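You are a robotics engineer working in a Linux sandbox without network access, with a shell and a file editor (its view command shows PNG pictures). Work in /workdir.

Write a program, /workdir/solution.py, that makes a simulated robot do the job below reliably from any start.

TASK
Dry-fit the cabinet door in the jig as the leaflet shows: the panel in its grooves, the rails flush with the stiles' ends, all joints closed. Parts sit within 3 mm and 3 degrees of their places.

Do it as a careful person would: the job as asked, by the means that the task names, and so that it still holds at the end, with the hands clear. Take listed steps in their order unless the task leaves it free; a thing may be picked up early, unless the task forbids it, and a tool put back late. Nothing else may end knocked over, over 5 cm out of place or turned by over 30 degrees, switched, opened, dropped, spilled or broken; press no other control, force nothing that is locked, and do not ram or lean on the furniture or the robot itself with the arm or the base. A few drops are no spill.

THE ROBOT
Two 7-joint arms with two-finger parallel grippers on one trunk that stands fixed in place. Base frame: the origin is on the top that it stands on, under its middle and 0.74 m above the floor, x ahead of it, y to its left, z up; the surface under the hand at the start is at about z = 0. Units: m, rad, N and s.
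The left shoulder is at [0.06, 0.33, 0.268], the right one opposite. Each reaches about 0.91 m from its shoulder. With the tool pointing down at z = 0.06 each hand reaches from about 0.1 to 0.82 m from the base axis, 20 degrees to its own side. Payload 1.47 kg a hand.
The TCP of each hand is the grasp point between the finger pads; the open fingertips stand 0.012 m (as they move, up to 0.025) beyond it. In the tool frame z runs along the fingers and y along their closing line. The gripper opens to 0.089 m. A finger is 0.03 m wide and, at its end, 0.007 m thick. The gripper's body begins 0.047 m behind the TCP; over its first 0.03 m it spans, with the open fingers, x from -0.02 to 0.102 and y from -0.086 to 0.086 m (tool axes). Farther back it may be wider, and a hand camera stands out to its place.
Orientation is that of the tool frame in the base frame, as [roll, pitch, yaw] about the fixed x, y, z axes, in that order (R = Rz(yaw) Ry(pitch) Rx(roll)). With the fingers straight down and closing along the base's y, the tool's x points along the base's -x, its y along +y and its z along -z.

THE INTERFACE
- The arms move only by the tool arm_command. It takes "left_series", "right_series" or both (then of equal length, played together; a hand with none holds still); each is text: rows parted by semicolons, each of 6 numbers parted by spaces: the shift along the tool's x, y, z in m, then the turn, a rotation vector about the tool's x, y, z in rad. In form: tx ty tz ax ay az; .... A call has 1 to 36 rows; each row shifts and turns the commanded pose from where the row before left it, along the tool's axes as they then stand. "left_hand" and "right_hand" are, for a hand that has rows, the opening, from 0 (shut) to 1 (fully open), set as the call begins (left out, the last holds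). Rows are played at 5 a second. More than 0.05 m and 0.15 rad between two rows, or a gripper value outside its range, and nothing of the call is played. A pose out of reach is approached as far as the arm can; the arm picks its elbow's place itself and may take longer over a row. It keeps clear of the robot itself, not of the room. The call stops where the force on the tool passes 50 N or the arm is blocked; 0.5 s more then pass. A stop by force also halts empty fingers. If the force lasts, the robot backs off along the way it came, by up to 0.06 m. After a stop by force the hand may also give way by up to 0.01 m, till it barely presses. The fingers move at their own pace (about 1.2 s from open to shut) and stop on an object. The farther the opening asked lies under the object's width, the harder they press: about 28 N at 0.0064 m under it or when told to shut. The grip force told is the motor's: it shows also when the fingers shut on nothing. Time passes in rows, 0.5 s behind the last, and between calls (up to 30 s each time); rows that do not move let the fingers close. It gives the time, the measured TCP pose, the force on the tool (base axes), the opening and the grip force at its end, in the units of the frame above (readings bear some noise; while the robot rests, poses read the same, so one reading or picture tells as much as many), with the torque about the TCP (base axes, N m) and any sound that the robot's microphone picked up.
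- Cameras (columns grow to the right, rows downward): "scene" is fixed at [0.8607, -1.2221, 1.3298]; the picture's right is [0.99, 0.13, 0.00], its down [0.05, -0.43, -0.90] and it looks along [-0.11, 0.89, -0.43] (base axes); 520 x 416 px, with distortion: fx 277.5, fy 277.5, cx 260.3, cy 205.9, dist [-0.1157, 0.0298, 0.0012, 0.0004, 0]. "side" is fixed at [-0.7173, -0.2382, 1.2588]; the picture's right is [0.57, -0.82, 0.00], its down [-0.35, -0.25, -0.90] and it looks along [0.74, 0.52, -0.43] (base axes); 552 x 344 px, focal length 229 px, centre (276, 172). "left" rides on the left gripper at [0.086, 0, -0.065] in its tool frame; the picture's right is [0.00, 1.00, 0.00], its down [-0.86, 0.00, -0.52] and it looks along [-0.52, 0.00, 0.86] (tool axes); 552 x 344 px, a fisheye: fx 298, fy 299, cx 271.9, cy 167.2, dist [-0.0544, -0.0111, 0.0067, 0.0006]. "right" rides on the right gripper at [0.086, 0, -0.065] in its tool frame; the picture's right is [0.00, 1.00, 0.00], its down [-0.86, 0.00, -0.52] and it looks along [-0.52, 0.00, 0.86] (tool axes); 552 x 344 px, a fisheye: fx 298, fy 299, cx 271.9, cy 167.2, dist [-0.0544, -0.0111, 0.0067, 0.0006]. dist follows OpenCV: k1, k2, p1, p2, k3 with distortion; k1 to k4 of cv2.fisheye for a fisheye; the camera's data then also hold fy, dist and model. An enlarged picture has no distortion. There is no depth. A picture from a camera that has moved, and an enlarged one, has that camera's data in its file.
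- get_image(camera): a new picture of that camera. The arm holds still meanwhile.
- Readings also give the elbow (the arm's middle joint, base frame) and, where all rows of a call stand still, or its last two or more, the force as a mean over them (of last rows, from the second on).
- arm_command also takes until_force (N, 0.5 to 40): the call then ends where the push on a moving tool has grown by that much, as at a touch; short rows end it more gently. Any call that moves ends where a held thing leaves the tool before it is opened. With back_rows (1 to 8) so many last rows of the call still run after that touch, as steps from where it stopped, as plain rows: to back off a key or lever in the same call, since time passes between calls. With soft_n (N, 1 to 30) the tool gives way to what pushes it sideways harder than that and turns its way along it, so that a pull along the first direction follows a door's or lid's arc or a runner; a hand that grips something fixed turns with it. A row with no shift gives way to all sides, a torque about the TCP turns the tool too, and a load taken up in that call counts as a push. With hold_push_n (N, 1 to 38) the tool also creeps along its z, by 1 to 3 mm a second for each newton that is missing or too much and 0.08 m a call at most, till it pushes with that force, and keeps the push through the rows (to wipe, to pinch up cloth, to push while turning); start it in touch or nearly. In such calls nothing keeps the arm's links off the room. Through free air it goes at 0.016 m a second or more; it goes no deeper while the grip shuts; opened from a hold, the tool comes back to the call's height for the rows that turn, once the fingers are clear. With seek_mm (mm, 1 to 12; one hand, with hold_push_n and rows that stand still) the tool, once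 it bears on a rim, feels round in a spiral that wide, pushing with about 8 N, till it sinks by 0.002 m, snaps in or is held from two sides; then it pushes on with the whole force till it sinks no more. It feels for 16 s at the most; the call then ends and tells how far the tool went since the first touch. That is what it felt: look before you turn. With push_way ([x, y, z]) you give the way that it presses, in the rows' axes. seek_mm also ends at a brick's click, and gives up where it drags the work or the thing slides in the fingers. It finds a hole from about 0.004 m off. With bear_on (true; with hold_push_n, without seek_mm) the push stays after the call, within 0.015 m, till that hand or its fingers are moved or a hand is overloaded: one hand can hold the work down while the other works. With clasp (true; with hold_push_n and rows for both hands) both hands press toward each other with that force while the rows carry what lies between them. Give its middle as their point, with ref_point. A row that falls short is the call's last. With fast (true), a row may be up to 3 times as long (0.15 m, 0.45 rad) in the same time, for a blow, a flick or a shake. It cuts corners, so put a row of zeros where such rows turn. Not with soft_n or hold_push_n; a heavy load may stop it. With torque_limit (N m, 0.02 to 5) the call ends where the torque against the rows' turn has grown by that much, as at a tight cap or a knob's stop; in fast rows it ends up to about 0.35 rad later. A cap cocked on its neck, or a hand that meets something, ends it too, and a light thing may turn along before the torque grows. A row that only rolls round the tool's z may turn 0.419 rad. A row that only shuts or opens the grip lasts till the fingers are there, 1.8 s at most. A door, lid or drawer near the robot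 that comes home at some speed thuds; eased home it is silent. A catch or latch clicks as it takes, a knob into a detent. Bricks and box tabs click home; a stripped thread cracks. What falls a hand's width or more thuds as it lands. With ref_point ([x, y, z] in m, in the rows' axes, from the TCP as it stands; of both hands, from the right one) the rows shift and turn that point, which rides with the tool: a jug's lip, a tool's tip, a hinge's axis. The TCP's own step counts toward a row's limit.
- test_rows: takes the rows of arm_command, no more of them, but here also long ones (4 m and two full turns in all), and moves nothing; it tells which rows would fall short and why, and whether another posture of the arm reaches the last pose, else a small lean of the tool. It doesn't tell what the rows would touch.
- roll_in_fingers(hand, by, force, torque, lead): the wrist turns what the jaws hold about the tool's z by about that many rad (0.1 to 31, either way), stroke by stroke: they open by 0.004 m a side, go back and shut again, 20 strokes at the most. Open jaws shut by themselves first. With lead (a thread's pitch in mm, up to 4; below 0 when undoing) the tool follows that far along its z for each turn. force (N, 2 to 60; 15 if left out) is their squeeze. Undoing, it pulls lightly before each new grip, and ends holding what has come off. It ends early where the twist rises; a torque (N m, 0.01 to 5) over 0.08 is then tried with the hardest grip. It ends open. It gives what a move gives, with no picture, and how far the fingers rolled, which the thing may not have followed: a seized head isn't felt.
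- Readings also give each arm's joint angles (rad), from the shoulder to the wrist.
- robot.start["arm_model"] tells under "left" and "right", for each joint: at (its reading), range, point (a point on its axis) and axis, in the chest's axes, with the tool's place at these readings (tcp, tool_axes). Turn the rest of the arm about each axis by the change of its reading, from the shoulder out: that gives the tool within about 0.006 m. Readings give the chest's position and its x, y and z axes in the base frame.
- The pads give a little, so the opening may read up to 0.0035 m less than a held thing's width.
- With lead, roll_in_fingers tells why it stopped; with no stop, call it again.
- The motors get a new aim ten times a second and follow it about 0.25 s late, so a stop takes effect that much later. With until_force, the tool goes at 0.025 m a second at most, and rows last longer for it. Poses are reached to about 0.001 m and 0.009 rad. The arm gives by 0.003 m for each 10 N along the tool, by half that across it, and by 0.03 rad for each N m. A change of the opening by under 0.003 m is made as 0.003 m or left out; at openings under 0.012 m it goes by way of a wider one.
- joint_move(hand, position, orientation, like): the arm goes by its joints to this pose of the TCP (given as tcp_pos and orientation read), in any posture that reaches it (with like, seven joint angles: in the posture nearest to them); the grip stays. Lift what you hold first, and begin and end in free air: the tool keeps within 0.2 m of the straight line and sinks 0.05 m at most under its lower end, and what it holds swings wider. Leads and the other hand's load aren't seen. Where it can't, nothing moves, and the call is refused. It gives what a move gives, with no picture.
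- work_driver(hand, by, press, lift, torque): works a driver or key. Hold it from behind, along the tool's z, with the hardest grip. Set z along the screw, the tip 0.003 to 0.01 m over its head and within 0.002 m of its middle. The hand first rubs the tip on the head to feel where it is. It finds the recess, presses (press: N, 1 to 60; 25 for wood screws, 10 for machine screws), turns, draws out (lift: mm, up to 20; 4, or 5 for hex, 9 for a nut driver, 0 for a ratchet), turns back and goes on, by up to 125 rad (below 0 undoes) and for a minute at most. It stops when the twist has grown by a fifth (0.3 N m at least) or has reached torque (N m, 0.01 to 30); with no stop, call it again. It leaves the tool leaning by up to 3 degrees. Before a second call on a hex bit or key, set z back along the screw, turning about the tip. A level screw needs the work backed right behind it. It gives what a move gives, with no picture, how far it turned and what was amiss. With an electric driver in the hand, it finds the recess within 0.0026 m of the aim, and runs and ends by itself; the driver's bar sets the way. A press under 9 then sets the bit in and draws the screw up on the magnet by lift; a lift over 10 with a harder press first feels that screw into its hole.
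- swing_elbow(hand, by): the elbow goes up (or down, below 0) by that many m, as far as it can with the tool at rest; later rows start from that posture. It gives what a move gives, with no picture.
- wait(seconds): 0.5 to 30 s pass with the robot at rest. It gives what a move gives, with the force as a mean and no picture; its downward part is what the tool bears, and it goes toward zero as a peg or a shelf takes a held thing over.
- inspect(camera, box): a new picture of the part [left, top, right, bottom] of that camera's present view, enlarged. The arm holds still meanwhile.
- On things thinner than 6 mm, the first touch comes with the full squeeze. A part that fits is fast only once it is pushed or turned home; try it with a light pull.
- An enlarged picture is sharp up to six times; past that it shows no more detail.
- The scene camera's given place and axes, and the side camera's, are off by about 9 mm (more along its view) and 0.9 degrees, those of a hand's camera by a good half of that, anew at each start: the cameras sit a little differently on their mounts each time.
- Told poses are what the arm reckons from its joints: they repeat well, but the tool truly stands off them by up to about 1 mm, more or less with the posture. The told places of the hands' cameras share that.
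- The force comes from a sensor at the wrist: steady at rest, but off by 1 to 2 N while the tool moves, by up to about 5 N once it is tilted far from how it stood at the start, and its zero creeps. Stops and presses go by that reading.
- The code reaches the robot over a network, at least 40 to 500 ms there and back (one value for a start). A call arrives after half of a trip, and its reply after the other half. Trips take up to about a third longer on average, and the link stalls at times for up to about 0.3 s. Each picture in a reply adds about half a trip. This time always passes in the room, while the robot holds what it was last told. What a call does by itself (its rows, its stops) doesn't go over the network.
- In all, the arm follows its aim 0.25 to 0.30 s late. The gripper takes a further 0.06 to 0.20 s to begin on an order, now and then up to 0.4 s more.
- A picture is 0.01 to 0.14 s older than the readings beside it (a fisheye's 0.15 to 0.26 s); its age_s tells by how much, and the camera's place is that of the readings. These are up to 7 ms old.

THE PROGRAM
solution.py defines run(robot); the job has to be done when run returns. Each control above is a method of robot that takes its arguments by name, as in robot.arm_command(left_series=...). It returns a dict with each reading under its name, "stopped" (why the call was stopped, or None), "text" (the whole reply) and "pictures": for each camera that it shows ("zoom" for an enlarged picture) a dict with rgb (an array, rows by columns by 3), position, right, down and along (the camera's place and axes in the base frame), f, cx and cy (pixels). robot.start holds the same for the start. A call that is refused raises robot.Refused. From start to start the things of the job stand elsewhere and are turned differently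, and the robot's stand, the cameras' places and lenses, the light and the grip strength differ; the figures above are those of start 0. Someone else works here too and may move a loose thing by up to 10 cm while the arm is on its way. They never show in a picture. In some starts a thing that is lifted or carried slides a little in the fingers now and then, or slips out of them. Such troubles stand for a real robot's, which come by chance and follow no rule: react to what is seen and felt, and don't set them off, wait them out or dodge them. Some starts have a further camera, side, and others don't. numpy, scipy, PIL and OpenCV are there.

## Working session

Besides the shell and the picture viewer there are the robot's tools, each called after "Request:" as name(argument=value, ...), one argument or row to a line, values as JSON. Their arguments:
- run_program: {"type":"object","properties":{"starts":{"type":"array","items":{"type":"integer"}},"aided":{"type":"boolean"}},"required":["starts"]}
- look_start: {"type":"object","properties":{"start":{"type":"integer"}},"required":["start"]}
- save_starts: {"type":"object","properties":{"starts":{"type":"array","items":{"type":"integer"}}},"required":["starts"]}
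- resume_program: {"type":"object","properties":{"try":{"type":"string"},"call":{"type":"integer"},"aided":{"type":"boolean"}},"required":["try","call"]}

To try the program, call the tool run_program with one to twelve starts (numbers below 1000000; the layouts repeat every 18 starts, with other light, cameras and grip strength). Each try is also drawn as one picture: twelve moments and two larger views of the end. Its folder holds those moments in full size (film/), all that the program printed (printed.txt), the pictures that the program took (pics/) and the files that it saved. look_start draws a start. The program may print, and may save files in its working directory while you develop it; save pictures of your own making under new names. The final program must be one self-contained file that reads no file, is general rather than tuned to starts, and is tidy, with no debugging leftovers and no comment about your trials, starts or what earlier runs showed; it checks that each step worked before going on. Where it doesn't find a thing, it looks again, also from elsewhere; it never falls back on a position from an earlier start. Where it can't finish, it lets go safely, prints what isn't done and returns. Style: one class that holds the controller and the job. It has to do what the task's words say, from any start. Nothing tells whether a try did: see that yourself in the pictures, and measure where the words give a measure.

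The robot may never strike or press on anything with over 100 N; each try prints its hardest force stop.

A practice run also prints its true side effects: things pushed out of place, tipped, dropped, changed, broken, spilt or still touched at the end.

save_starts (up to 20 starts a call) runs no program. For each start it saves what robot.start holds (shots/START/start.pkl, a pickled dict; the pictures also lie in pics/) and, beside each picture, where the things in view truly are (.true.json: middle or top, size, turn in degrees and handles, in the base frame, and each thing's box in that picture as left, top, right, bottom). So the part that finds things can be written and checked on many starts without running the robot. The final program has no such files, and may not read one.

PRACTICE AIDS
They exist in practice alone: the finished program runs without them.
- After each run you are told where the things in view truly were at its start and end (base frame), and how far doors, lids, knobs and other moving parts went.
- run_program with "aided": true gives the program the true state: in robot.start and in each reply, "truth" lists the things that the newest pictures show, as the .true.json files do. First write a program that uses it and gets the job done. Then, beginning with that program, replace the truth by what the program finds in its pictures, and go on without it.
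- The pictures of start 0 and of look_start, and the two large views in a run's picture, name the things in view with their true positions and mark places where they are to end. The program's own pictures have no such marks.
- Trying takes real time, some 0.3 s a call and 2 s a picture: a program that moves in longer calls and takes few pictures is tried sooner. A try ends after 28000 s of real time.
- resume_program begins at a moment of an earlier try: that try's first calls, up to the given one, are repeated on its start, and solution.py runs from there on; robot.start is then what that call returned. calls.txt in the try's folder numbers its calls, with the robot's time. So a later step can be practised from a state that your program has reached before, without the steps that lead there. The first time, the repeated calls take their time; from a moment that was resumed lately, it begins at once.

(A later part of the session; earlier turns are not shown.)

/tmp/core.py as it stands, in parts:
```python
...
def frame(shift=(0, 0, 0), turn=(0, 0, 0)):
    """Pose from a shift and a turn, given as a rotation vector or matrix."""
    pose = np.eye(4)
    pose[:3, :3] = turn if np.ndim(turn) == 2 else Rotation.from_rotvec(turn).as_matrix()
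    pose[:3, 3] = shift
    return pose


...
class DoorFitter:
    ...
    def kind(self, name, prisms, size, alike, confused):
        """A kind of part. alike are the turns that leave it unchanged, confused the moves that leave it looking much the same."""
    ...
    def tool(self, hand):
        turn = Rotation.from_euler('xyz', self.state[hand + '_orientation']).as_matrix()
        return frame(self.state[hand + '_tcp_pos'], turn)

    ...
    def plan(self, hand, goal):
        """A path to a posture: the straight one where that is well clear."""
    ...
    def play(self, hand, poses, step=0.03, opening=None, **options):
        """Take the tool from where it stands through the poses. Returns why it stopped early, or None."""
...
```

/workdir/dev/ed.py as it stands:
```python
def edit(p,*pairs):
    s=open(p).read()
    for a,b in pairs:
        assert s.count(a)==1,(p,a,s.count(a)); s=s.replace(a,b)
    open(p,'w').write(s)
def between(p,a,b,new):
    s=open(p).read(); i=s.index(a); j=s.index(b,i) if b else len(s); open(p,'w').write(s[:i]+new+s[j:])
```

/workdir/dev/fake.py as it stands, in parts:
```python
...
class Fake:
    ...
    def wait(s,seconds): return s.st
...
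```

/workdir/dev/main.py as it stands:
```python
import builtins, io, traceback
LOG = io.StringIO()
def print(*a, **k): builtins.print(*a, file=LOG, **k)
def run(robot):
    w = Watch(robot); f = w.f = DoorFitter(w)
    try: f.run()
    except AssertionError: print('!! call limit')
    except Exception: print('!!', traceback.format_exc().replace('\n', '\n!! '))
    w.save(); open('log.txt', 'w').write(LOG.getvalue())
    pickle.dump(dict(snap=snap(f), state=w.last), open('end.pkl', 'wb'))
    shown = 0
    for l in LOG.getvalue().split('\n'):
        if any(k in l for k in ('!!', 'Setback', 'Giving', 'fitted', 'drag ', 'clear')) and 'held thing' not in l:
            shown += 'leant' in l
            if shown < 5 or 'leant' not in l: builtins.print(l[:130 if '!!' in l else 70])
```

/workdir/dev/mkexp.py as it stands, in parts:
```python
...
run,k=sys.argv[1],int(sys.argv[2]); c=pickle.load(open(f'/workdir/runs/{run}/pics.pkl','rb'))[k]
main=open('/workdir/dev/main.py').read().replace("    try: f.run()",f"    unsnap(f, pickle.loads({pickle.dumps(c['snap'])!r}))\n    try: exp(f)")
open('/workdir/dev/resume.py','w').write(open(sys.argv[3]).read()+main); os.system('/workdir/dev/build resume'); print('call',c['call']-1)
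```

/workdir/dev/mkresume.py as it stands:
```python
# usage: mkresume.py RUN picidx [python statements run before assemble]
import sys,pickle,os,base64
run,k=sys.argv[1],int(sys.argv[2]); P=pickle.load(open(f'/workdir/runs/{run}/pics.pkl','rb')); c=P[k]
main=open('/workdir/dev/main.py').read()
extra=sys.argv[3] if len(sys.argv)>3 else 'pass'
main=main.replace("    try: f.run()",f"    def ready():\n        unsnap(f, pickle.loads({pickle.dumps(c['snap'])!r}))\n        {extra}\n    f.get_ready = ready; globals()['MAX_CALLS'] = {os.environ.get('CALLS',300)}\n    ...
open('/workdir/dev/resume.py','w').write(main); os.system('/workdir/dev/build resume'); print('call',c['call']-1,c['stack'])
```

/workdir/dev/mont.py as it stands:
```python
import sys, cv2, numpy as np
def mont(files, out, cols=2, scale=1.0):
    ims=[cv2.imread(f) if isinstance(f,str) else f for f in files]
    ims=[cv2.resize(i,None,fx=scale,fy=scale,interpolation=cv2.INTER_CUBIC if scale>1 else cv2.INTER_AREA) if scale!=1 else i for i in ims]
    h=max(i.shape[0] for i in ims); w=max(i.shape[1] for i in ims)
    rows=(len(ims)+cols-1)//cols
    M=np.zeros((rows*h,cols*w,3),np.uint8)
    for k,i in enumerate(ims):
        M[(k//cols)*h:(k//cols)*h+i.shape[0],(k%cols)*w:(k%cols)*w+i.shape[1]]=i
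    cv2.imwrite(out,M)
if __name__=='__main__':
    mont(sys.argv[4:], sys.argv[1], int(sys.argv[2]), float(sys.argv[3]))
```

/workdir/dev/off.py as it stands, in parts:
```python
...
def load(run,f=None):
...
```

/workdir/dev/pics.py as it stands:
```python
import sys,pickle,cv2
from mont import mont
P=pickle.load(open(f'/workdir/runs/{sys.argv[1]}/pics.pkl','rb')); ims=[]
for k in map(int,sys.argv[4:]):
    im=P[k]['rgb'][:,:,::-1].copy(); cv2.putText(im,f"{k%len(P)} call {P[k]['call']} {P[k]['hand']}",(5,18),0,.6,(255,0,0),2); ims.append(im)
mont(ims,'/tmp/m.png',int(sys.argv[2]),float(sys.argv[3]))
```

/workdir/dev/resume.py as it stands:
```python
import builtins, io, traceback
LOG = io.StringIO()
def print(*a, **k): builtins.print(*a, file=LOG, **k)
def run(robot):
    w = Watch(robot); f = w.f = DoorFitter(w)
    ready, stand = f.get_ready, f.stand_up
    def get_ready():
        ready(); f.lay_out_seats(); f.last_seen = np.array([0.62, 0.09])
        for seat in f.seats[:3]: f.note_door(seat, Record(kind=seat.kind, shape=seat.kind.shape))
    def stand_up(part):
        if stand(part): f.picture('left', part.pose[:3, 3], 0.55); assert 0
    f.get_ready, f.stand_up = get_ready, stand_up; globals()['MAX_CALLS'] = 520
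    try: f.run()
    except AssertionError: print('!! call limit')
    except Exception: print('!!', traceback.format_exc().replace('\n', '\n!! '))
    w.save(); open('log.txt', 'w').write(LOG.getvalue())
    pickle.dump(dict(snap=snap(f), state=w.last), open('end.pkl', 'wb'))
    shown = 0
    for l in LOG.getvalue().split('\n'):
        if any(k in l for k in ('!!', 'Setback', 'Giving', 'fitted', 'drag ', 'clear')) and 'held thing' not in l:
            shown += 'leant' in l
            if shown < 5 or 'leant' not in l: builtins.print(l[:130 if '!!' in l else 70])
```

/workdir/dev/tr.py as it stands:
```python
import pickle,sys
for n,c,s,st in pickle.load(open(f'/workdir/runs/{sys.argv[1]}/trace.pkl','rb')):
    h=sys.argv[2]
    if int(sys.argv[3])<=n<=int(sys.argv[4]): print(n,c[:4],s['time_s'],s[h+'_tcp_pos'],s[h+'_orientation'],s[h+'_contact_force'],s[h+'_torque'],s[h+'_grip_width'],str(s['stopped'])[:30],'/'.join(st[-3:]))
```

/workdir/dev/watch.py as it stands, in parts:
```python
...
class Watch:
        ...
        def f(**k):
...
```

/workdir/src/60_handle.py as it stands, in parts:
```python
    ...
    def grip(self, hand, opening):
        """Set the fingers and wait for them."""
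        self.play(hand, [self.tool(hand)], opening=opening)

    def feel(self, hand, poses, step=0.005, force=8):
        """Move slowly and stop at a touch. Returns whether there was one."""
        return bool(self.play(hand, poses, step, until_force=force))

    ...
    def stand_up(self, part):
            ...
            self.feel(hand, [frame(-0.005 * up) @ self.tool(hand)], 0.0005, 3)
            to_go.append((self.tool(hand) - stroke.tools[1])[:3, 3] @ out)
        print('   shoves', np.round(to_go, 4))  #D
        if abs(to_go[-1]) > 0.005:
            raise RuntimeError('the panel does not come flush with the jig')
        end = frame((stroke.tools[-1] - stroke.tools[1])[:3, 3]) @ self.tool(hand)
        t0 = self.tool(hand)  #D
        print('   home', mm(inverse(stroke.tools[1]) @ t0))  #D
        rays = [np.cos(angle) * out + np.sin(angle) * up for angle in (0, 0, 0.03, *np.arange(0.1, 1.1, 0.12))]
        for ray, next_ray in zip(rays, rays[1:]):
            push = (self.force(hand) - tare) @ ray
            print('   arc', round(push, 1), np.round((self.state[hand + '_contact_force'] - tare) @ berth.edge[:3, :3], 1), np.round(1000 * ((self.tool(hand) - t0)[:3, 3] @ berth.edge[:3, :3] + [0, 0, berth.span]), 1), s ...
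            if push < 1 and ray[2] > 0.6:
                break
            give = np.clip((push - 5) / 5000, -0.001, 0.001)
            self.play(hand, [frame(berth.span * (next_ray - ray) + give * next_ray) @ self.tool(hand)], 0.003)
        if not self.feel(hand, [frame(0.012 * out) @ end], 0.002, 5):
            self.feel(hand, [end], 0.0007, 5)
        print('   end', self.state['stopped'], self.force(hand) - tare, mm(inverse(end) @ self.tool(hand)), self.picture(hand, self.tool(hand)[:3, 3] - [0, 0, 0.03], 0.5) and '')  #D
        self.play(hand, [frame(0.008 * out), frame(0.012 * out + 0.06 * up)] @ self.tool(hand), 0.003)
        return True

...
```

Request:
resume_program(
  try="035_start141421",
  call=749,
  aided=true,
)

```text
start 141421: the program ran to its end; ended at 1866 s after 204 calls; force stops 0; side effects: none; picture: runs/036_start141421/film.png
truly, at the start (base frame, m): 
truly, at the end (base frame, m): door jig middle [0.515, -0.064, 0.055], turned -2.0 degrees; grooved stile middle [0.516, -0.064, 0.049], turned 178.0 degrees; tenoned rail middle [0.607, -0.068, 0.115], turned 178.0 degrees; tenoned rail middle [0.423, -0.06, 0.115], turned -2.0 degrees; thin door panel middle [0.569, 0.086, 0.003], turned -93.0 degrees; grooved stile middle [0.482, -0.325, 0.038], turned -174.0 degrees; stile board middle [0.478, -0.29, 0.011], turned 96.0 degrees; rail board middle [0.483, 0.379, 0.012], turned 86.0 degrees; leaflet middle [0.207, 0.04, 0.133], turned 93.0 degrees
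   drag left panel [0.6007 0.0969 0.003 ] to [0.562  0.0833 0.003 ] -0
<43>!! call limit
```

```bash
cd /workdir && cut -c1-170 runs/036*/log.txt
```

```text
<0><1><2><3>calibrate right 0.68 [ 0.516  -0.0649  3.1015]
<4><5>find leaflet 0.72 [0.2077 0.0375 1.6196]
<6><7><8>find rod over the left arm 0.7 [-0.0012  0.5177  0.0005]
<9><10><11><12>calibrate left 0.69 [ 0.5136 -0.0661  3.1039]
<13><14><15>   find stile [0.36, 0.3, 0.3]
   find panel [0.77, 0.77, 0.76]
<16><17><18><19>   find stile [0.91, 0.27, 0.27]
   find panel [0.76, 0.76, 0.76]
<20><21><22>   examine panel 0.77 [0.3 3.6 -1.2|53 -5 14]
111 panel None None
   drag left panel [0.6007 0.0969 0.003 ] to [0.562  0.0833 0.003 ] -0.22 [ 0.0822 -0.0566 -0.995 ] 0.08 1
<23>   sight left 0.85 [-1.2 -0.2 -1.0|0 -0 0]
   touch left [-0.3 -1.0 0.0|-4 1 -1] [ 0.1 -0.4  0.5]
   dragged None [-1.2, 1.2, 12.2] [0.01, 0.32, -0.08] [1.6 -1.2 0.3|6 1 6]
<24><25><26>   find panel [0.78, 0.78, 0.76]
<27><28><29>   examine panel 0.72 [-1.7 -1.6 0.5|78 -0 -3]
150 panel None None
   stand up left [0.5816 0.0745 0.003 ] 0.144 0.023 [ 0.04    0.9992 -0.    ] [0.04   0.9984 0.04  ] 0
<30>   sight left 0.77 [0.1 -0.2 -1.3|0 0 0]
   touch left [0.3 -0.3 -0.2|2 2 2] [-0.2  0.3  0.5]
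   shoves [1.     0.0327 0.0001 0.0002]
   home [0.2 -0.4 0.1|-0 -2 -0]
<31>   arc 0.3 [0.7 0.7 0.3] [ -0.    0.1 144. ] 
<32>   arc 2.7 [-0.2  0.6  2.7] [  0.1   0.2 143.9] 
<33>   arc 2.6 [-0.3 -0.1  2.6] [  0.1   4.1 143.9] 
<34>   arc 3.6 [0.4 0.  3.6] [  0.2  13.6 143.6] 
<35>   arc 4.6 [-0.3  0.5  4.6] [ -0.1  31.6 141. ] 
<36>   arc 6.0 [0.6 1.6 5.8] [ -0.1  48.6 136.7] 
<37>   arc 6.5 [0.8 2.5 6.1] [ -0.3  65.9 130.1] 
<38>   arc 6.7 [0.7 3.4 5.8] [ -0.4  81.  121.4] 
<39>   arc 6.3 [1.  3.8 5.1] [ -0.6  96.  110.3] 
<40>   arc 4.7 [-0.5  3.2  3.4] [ -0.4 108.8  97.8] 
<41>   arc 4.6 [-0.6  3.6  2.8] [ -0.2 120.1  83.3] 
<42>   end stopped in row 5 (left hand): the force on the tool changed by as much as was asked; the commanded pose now lies on the row's line, as far along as the tool go
<43>!! call limit
cpu 31 calls 204 pics 44
```

```bash
cd /workdir; grep "  end" runs/036*/log.txt | cut -c150-; dev/py dev/pics.py 036_start141421 4 0.65 31 35 37 39 40 41 42 43; python3 dev/tr.py 036_start141421 left 195 204
```

```text
 along as the tool got [-0.9  0.7  1.3] [57.3 0.3 -2.9|-0 -0 2] 
195 arm_ 1853.2 [0.5825, 0.1004, 0.1419] [3.14, -0.039, 1.531] [1.4, 2.8, 4.4] [-0.01, 0.18, -0.08] 0.056 None stand_up/stand_up/play
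196 wait 1854.3 [0.5825, 0.1001, 0.1422] [3.14, -0.039, 1.531] [1.2, 2.8, 3.9] [-0.03, 0.16, -0.08] 0.056 None stand_up/stand_up/force
198 arm_ 1856.3 [0.5815, 0.0851, 0.151] [3.14, -0.037, 1.531] [0.9, 2.2, 4.5] [-0.02, 0.16, -0.06] 0.056 None stand_up/stand_up/play
199 arm_ 1858.0 [0.5814, 0.0786, 0.1542] [3.141, -0.038, 1.529] [-0.4, 0.8, 1.6] [-0.01, 0.09, -0.06] 0.056 stopped in row 5 (left hand):  stand_up/feel/play
200 wait 1859.1 [0.5817, 0.079, 0.1542] [3.141, -0.038, 1.529] [-0.4, 0.7, 1.6] [-0.01, 0.1, -0.05] 0.056 None stand_up/stand_up/force
202 arm_ 1864.7 [0.5823, 0.0911, 0.213] [3.14, -0.037, 1.531] [0.3, 0.0, 0.1] [-0.01, 0.03, -0.02] 0.0556 None stand_up/stand_up/play
203 wait 1865.8 [0.5822, 0.0912, 0.2127] [3.14, -0.039, 1.531] [0.2, 0.0, 0.1] [-0.02, 0.01, -0.03] 0.0556 None <genexpr>/stand_up/picture
```

View /tmp/m.png

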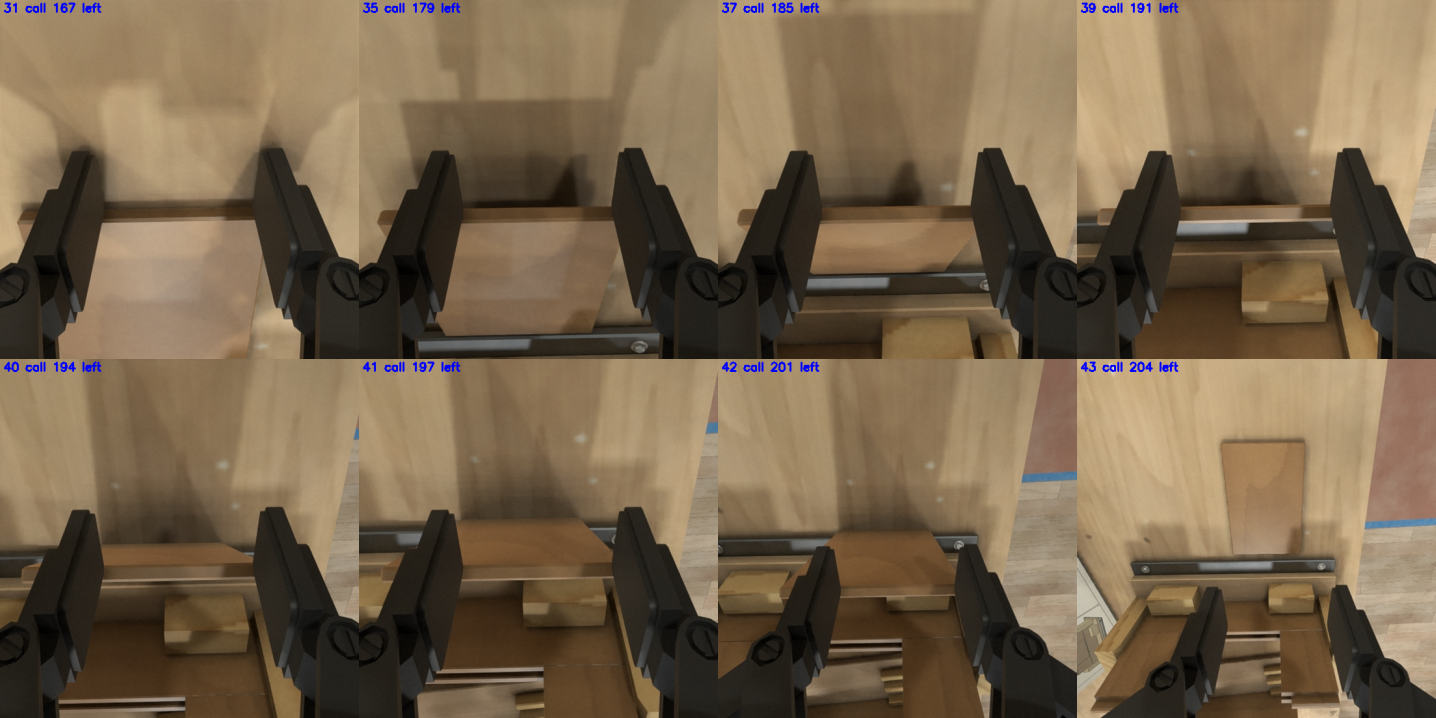

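```bash
cd /workdir && cat > /tmp/e4.py <<'EOF'
from ed import edit
edit('src/60_handle.py',
('''for angle in (0, 0, 0.03, *np.arange(0.1, 1.1, 0.12))]
''','''for angle in angles]
'''),
('''        rays = [np.cos(angle)''','''        angles = 0, 0, 0.03, *np.linspace(0.1, np.arccos(0.0035 / berth.span), 13)
        rays = [np.cos(angle)'''),
('''            if push < 1 and ray[2] > 0.6:
                break
''','''            if push < 1 and ray[2] > 0.6:
                # The panel's end has slid up from the fingertips and now leans on the fingers' sides.
                if not self.feel(hand, [frame(0.012 * out) @ end], 0.002, 5):
                    self.feel(hand, [end], 0.0007, 5)
                self.play(hand, [frame(0.008 * out) @ self.tool(hand)], 0.003)
                break
'''),
('''        if not self.feel(hand, [frame(0.012 * out) @ end], 0.002, 5):
            self.feel(hand, [end], 0.0007, 5)
        print('   end', self.state['stopped'], ''','''        print('   end', '''),
('''[frame(0.008 * out), frame(0.012 * out + 0.06 * up)] @ self.tool(hand), 0.003)''','''[frame(0.008 * up), frame(0.004 * out + 0.06 * up)] @ self.tool(hand), 0.002)'''))
EOF
dev/py /tmp/e4.py
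sed -n '/def stand_up/,/return True/p' src/60_handle.py | grep -v '#D$'; CALLS=330 dev/py dev/mkresume.py 036_start141421 27
```

```text
    def stand_up(self, part):
        """Raise a flat panel onto its edge, if it lies in a berth. Returns whether it does."""
        options = [(stroke.cost + 200 * berth.away, berth, stroke) for berth in self.berths(part) if berth.away < 0.005 / berth.span
                   for stroke in self.pivots(part, berth)]
        if not options:
            return False
        _, berth, stroke = min(options, key=lambda option: option[0])
        hand, up, out = stroke.hand, berth.edge[:3, 1], berth.edge[:3, 2]
        tare = self.touch_down(part, stroke)
        to_go = [1, berth.away + 0.01]
        while to_go[-1] < to_go[-2] - 0.001:
            self.play(hand, [frame(0.002 * (up + out)) @ self.tool(hand)])
            self.feel(hand, [frame(-(to_go[-1] + 0.008) * out) @ self.tool(hand)], 0.001, 3)
            self.feel(hand, [frame(-0.005 * up) @ self.tool(hand)], 0.0005, 3)
            to_go.append((self.tool(hand) - stroke.tools[1])[:3, 3] @ out)
        if abs(to_go[-1]) > 0.005:
            raise RuntimeError('the panel does not come flush with the jig')
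        end = frame((stroke.tools[-1] - stroke.tools[1])[:3, 3]) @ self.tool(hand)
        angles = 0, 0, 0.03, *np.linspace(0.1, np.arccos(0.0035 / berth.span), 13)
        rays = [np.cos(angle) * out + np.sin(angle) * up for angle in angles]
        for ray, next_ray in zip(rays, rays[1:]):
            push = (self.force(hand) - tare) @ ray
            if push < 1 and ray[2] > 0.6:
                # The panel's end has slid up from the fingertips and now leans on the fingers' sides.
                if not self.feel(hand, [frame(0.012 * out) @ end], 0.002, 5):
                    self.feel(hand, [end], 0.0007, 5)
                self.play(hand, [frame(0.008 * out) @ self.tool(hand)], 0.003)
                break
            give = np.clip((push - 5) / 5000, -0.001, 0.001)
            self.play(hand, [frame(berth.span * (next_ray - ray) + give * next_ray) @ self.tool(hand)], 0.003)
        self.play(hand, [frame(0.008 * up), frame(0.004 * out + 0.06 * up)] @ self.tool(hand), 0.002)
        return True
call 140 ['<module>', 'run', 'run', 'assemble', 'fill', 'examine', 'views_of']
```

Request:
resume_program(
  try="036_start141421",
  call=140,
  aided=true,
)

```text
start 141421: the program ran to its end; ended at 1020 s after 330 calls; force stops 0; side effects: door rail b is still touched; picture: runs/037_start141421/film.png
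truly, at the start (base frame, m): 
truly, at the end (base frame, m): door jig middle [0.515, -0.064, 0.055], turned -2.0 degrees; grooved stile middle [0.516, -0.064, 0.049], turned 178.0 degrees; tenoned rail middle [0.542, 0.493, 0.047], turned 145.0 degrees; tenoned rail middle [0.425, -0.061, 0.194], turned -2.0 degrees; thin door panel middle [0.438, 0.382, 0.056], turned 86.0 degrees; grooved stile middle [0.482, -0.325, 0.038], turned -174.0 degrees; leaflet middle [0.207, 0.04, 0.133], turned 93.0 degrees; stile board middle [0.478, -0.29, 0.011], turned 96.0 degrees; rail board middle [0.483, 0.379, 0.012], turned 86.0 degrees
12 Setback: the panel is no longer where it was.
!! call limit
```

```bash
cd /workdir && head -2 runs/036*/calls.txt; tail -1 runs/036*/calls.txt; cut -c1-170 runs/037*/log.txt | grep -v gauge | head -70
```

```text
1 4.0 s arm_command
2 5.1 s wait
953 1865.9 s inspect
<0><1><2>   examine panel 0.04 [-3.4 1.7 -2.7|19 60 -61]
12 Setback: the panel is no longer where it was.
<3><4>   check bottom stile 0.32 [0.2 -0.0 -0.0|0 -0 0]
   check first rail 0.3 [-0.4 -0.0 -0.5|0 4 0]
   check second rail 0.24 [-0.7 0.0 -0.4|-0 3 0]
<5><6>   check bottom stile 0.21 [-0.4 -0.0 -0.0|0 0 0]
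   check first rail 0.26 [1.1 -0.0 0.6|0 9 -0]
   check second rail 0.28 [0.7 0.0 1.5|-0 -17 -0]
<7><8><9><10>   find stile [0.83, 0.83, 0.71]
   find panel [0.35, 0.32, 0.31]
   find rail [0.21, 0.21]
   find rail [0.21, 0.21]
<11><12><13><14>   find panel [0.28, 0.26, 0.23]
   find rail [0.26, 0.18]
   find rail [0.26, 0.18]
<15><16><17><18>   find stile [0.88, 0.88, 0.79]
   find stile [0.88, 0.79, 0.76]
   find panel [0.62, 0.59, 0.59]
   find rail [0.27, 0.2]
   find rail [0.27, 0.2]
<19><20><21><22>   find rail [0.25, 0.23]
   find rail [0.25, 0.23]
<23><24><25><26>   find stile [0.83, 0.83, 0.8]
   find stile [0.8, 0.8, 0.78]
   find panel [0.48, 0.41, 0.3]
   find rail [0.26, 0.18]
   find rail [0.26, 0.18]
<27><28><29><30>   find stile [0.89, 0.89, 0.89]
   find stile [0.85, 0.79, 0.73]
   find panel [0.49, 0.48, 0.45]
   find rail [0.46, 0.4, 0.4]
   find rail [0.46, 0.4, 0.4]
<31><32><33><34>   find panel [0.71, 0.71, 0.71]
   find rail [0.75, 0.74, 0.65]
   find rail [0.6, 0.55, 0.28]
<35><36><37>   examine stile 0.86 [0.4 -0.3 0.4|-1 -1 -0]
245 bottom stile r w19 o[45, 45] t[ 0  0 10] lean0 c3 None
<38>   sight right 0.83 [0.1 -0.3 -0.4|-0 -0 -0]
<39>   sight right 0.84 [0.1 -0.2 -0.1|-0 -0 -0]
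   gripped 0.0188 [0.6, -0.6, 0.2] [0.3 -0.7 -0.0|-2 -1 2]
   weight stile 1.9 False
   lower 0 0 [0.5 -0.3 0.0|-1 -1 -4] [0.4, -0.1, 0.0] [0.03, -0.11, -0.06] True
<44><45>   check bottom stile 0.8 [1.5 0.1 0.6|-0 -4 1]
<46><47><48>   examine rail 0.83 [1.1 0.1 -0.1|4 5 -2]
306 first rail r w19 o[35, 45] t[-12   0 -16] lean15 c8 None
<49>   sight right 0.72 [1.1 0.3 0.2|0 -0 -0]
<50>   sight right 0.74 [0.4 0.2 -0.3|0 -0 0]
   gripped 0.0188 [0.3, -0.1, 0.4] [0.1 -0.0 1.4|-1 1 0]
   weight rail 0.8 False
!! call limit
cpu 63 calls 330 pics 51
```

Request:
resume_program(
  try="036_start141421",
  call=889,
  aided=true,
)

```text
start 141421: the program ran to its end; ended at 2244 s after 221 calls; force stops 0; side effects: none; picture: runs/038_start141421/film.png
truly, at the start (base frame, m): 
truly, at the end (base frame, m): door jig middle [0.515, -0.064, 0.055], turned -2.0 degrees; grooved stile middle [0.516, -0.064, 0.049], turned 178.0 degrees; tenoned rail middle [0.607, -0.068, 0.115], turned 177.0 degrees; tenoned rail middle [0.423, -0.061, 0.115], turned -3.0 degrees; thin door panel middle [0.516, -0.064, 0.114], turned 178.0 degrees; grooved stile middle [0.515, -0.064, 0.182], turned 178.0 degrees; rail board middle [0.483, 0.379, 0.012], turned 86.0 degrees; stile board middle [0.478, -0.29, 0.011], turned 96.0 degrees
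The door is dry-fitted.
```

```bash
cd /workdir; cut -c1-170 runs/038*/log.txt | grep -v gauge | head -70
```

```text
<0><1><2>   examine panel 0.69 [-1.8 -2.5 0.3|79 1 -5]
12 panel None None
   stand up left [0.5816 0.0745 0.003 ] 0.144 0.023 [ 0.04    0.9992 -0.    ] [0.04   0.9984 0.04  ] 0
<3>   sight left 0.75 [-0.5 -0.1 1.2|0 0 0]
   touch left [0.3 0.1 -0.2|0 2 -0] [-0.1  0.   0.3]
   shoves [1.     0.0327 0.0001 0.0001]
   home [0.1 0.2 -0.2|0 5 -1]
<4>   arc 0.1 [0.1 0.3 0.1] [  0.   0. 144.] 
<5>   arc 2.4 [-0.8  0.3  2.4] [  0.1   0.1 143.9] 
<6>   arc 2.3 [-0.7 -0.6  2.3] [  0.1   3.9 143.8] 
<7>   arc 3.6 [ 0.1 -0.2  3.6] [  0.1  13.5 143.3] 
<8>   arc 4.6 [-0.2  0.7  4.5] [  0.2  31.4 140.9] 
<9>   arc 6.5 [2.1 1.6 6.3] [ -0.2  48.3 136.7] 
<10>   arc 6.2 [0.7 2.3 5.8] [ -0.4  64.9 130.1] 
<11>   arc 6.4 [0.4 3.  5.7] [ -0.7  80.9 121.5] 
<12>   arc 6.8 [0.9 4.3 5.3] [ -0.9  95.6 110.6] 
<13>   arc 6.5 [1.2 4.7 4.5] [ -0.8 108.2  98. ] 
<14>   arc 4.2 [-0.3  3.4  2.5] [ -0.6 119.7  83.4] 
<15>   arc 4.7 [0.8 4.  2.5] [ -0.9 128.7  68. ] 
<16>   arc 3.1 [-0.6  2.8  1.2] [ -0.5 135.5  52. ] 
<17>   arc 2.4 [-0.8  2.4  0.3] [ -0.4 140.1  35.6] 
<18>   arc 1.3 [-0.5  1.3  0.4] [  0.2 142.9  19.3] 
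<19>   end [-0.1  0.2 -0.3] [-3.0 0.5 -16.7|-1 -0 1] 
<20><21><22><23>   find panel [0.85, 0.85, 0.85]
<24><25><26>   examine panel 0.86 [-0.1 -0.3 -0.0|-5 -4 -5]
102 panel r w6 o[32] t[-53   0   0] lean0 c2 l w6 o[32] t[ 0  0 29] lean0 c2
<27>   sight right 0.82 [0.0 0.2 0.0|0 0 -0]
<28>   sight right 0.77 [0.0 -0.1 0.2|0 0 -0]
   gripped 0.006 [0.4, 0.2, 0.3] [-0.5 0.1 -0.3|2 -10 -4]
   weight panel 0.6 False
<29>   sight left 0.83 [1.8 0.6 -0.3|5 4 0]
<30>   sight left 0.86 [1.0 0.1 -1.0|-4 -4 3]
   gripped 0.006 [1.8, -0.3, 0.8] [-0.5 -0.0 1.1|-0 5 3]
   lower 0 0 [-0.4 -0.2 0.4|-6 -4 3] [0.1, 0.3, 0.9] [0.0, 0.0, -0.02] True
<35><36>   check panel 0.75 [0.2 -0.0 -0.4|0 -6 -0]
<37><38><39>   examine stile 0.85 [-0.5 -1.4 0.4|9 -2 3]
172 top stile r w19 o[45, 45] t[  0   0 -10] lean0 c3 None
<40>   sight right 0.81 [-0.3 -0.1 -0.2|-0 -0 0]
<41>   sight right 0.78 [-0.2 -0.4 -0.0|-0 -0 0]
   gripped 0.0188 [0.5, 0.6, 0.5] [-0.2 0.6 1.2|4 -1 -5]
   weight stile 1.7 False
   lower 0 0 [0.4 0.0 -1.1|3 -3 1] [0.2, 0.0, 0.8] [-0.07, 0.03, -0.02] True
<46><47>   check top stile 0.83 [-0.3 -0.1 -1.1|-0 3 0]
<48><49>   check bottom stile 0.59 [-0.2 -0.0 0.0|0 -0 0]
   check first rail 0.77 [-0.3 0.0 0.0|-0 -0 -0]
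   check second rail 0.74 [0.8 -0.0 0.0|-0 -0 -0]
   check top stile 0.75 [-0.0 -0.1 -0.4|-0 4 -0]
The door is dry-fitted.
cpu 28 calls 221 pics 50
```

```bash
cd /workdir && cat > /tmp/e5.py <<'EOF'
from ed import edit
edit('src/60_handle.py',('np.clip((push - 5) / 5000, -0.001, 0.001)','np.clip((push - 5 - 3 * ray[2] ** 4) / 5000, -0.001, 0.001)'))
main=open('/workdir/dev/main.py').read()
main=main.replace("    try: f.run()",'''    rng = np.random.default_rng(int(abs(sum(robot.start['left_joint angles']) + sum(robot.start['right_tcp_pos'])) * 1e4))
    todo, follow = ([3, 4] if rng.random() < 0.5 else [3]), f.follow
    def dropping(hand, path):
        if f.arms[hand].load and len(f.fitted) in todo:
            todo.remove(len(f.fitted)); share = rng.uniform(0.1, 1)
            follow(hand, path[:max(2, int(share * len(path)))]); print('!! let go', f.arms[hand].load.kind.name, round(share, 2), f.tool(hand)[:3, 3])
            load, f.arms[hand].load = f.arms[hand].load, None
            f.grip(hand, load.grasp.width + 0.012); f.robot.wait(seconds=1); f.arms[hand].load = load; f.grip(hand, 0)
            path = f.plan(hand, path[-1])
        follow(hand, path)
    f.follow = dropping; globals()['MAX_CALLS'] = 1500
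    try: f.run()''').replace("'drag ', ","'drag ', 'stand up', ")
open('/workdir/dev/stress.py','w').write(main)
EOF
dev/py /tmp/e5.py && dev/build stress && cp -r src backup/src_039
```

```text
(no output)
```

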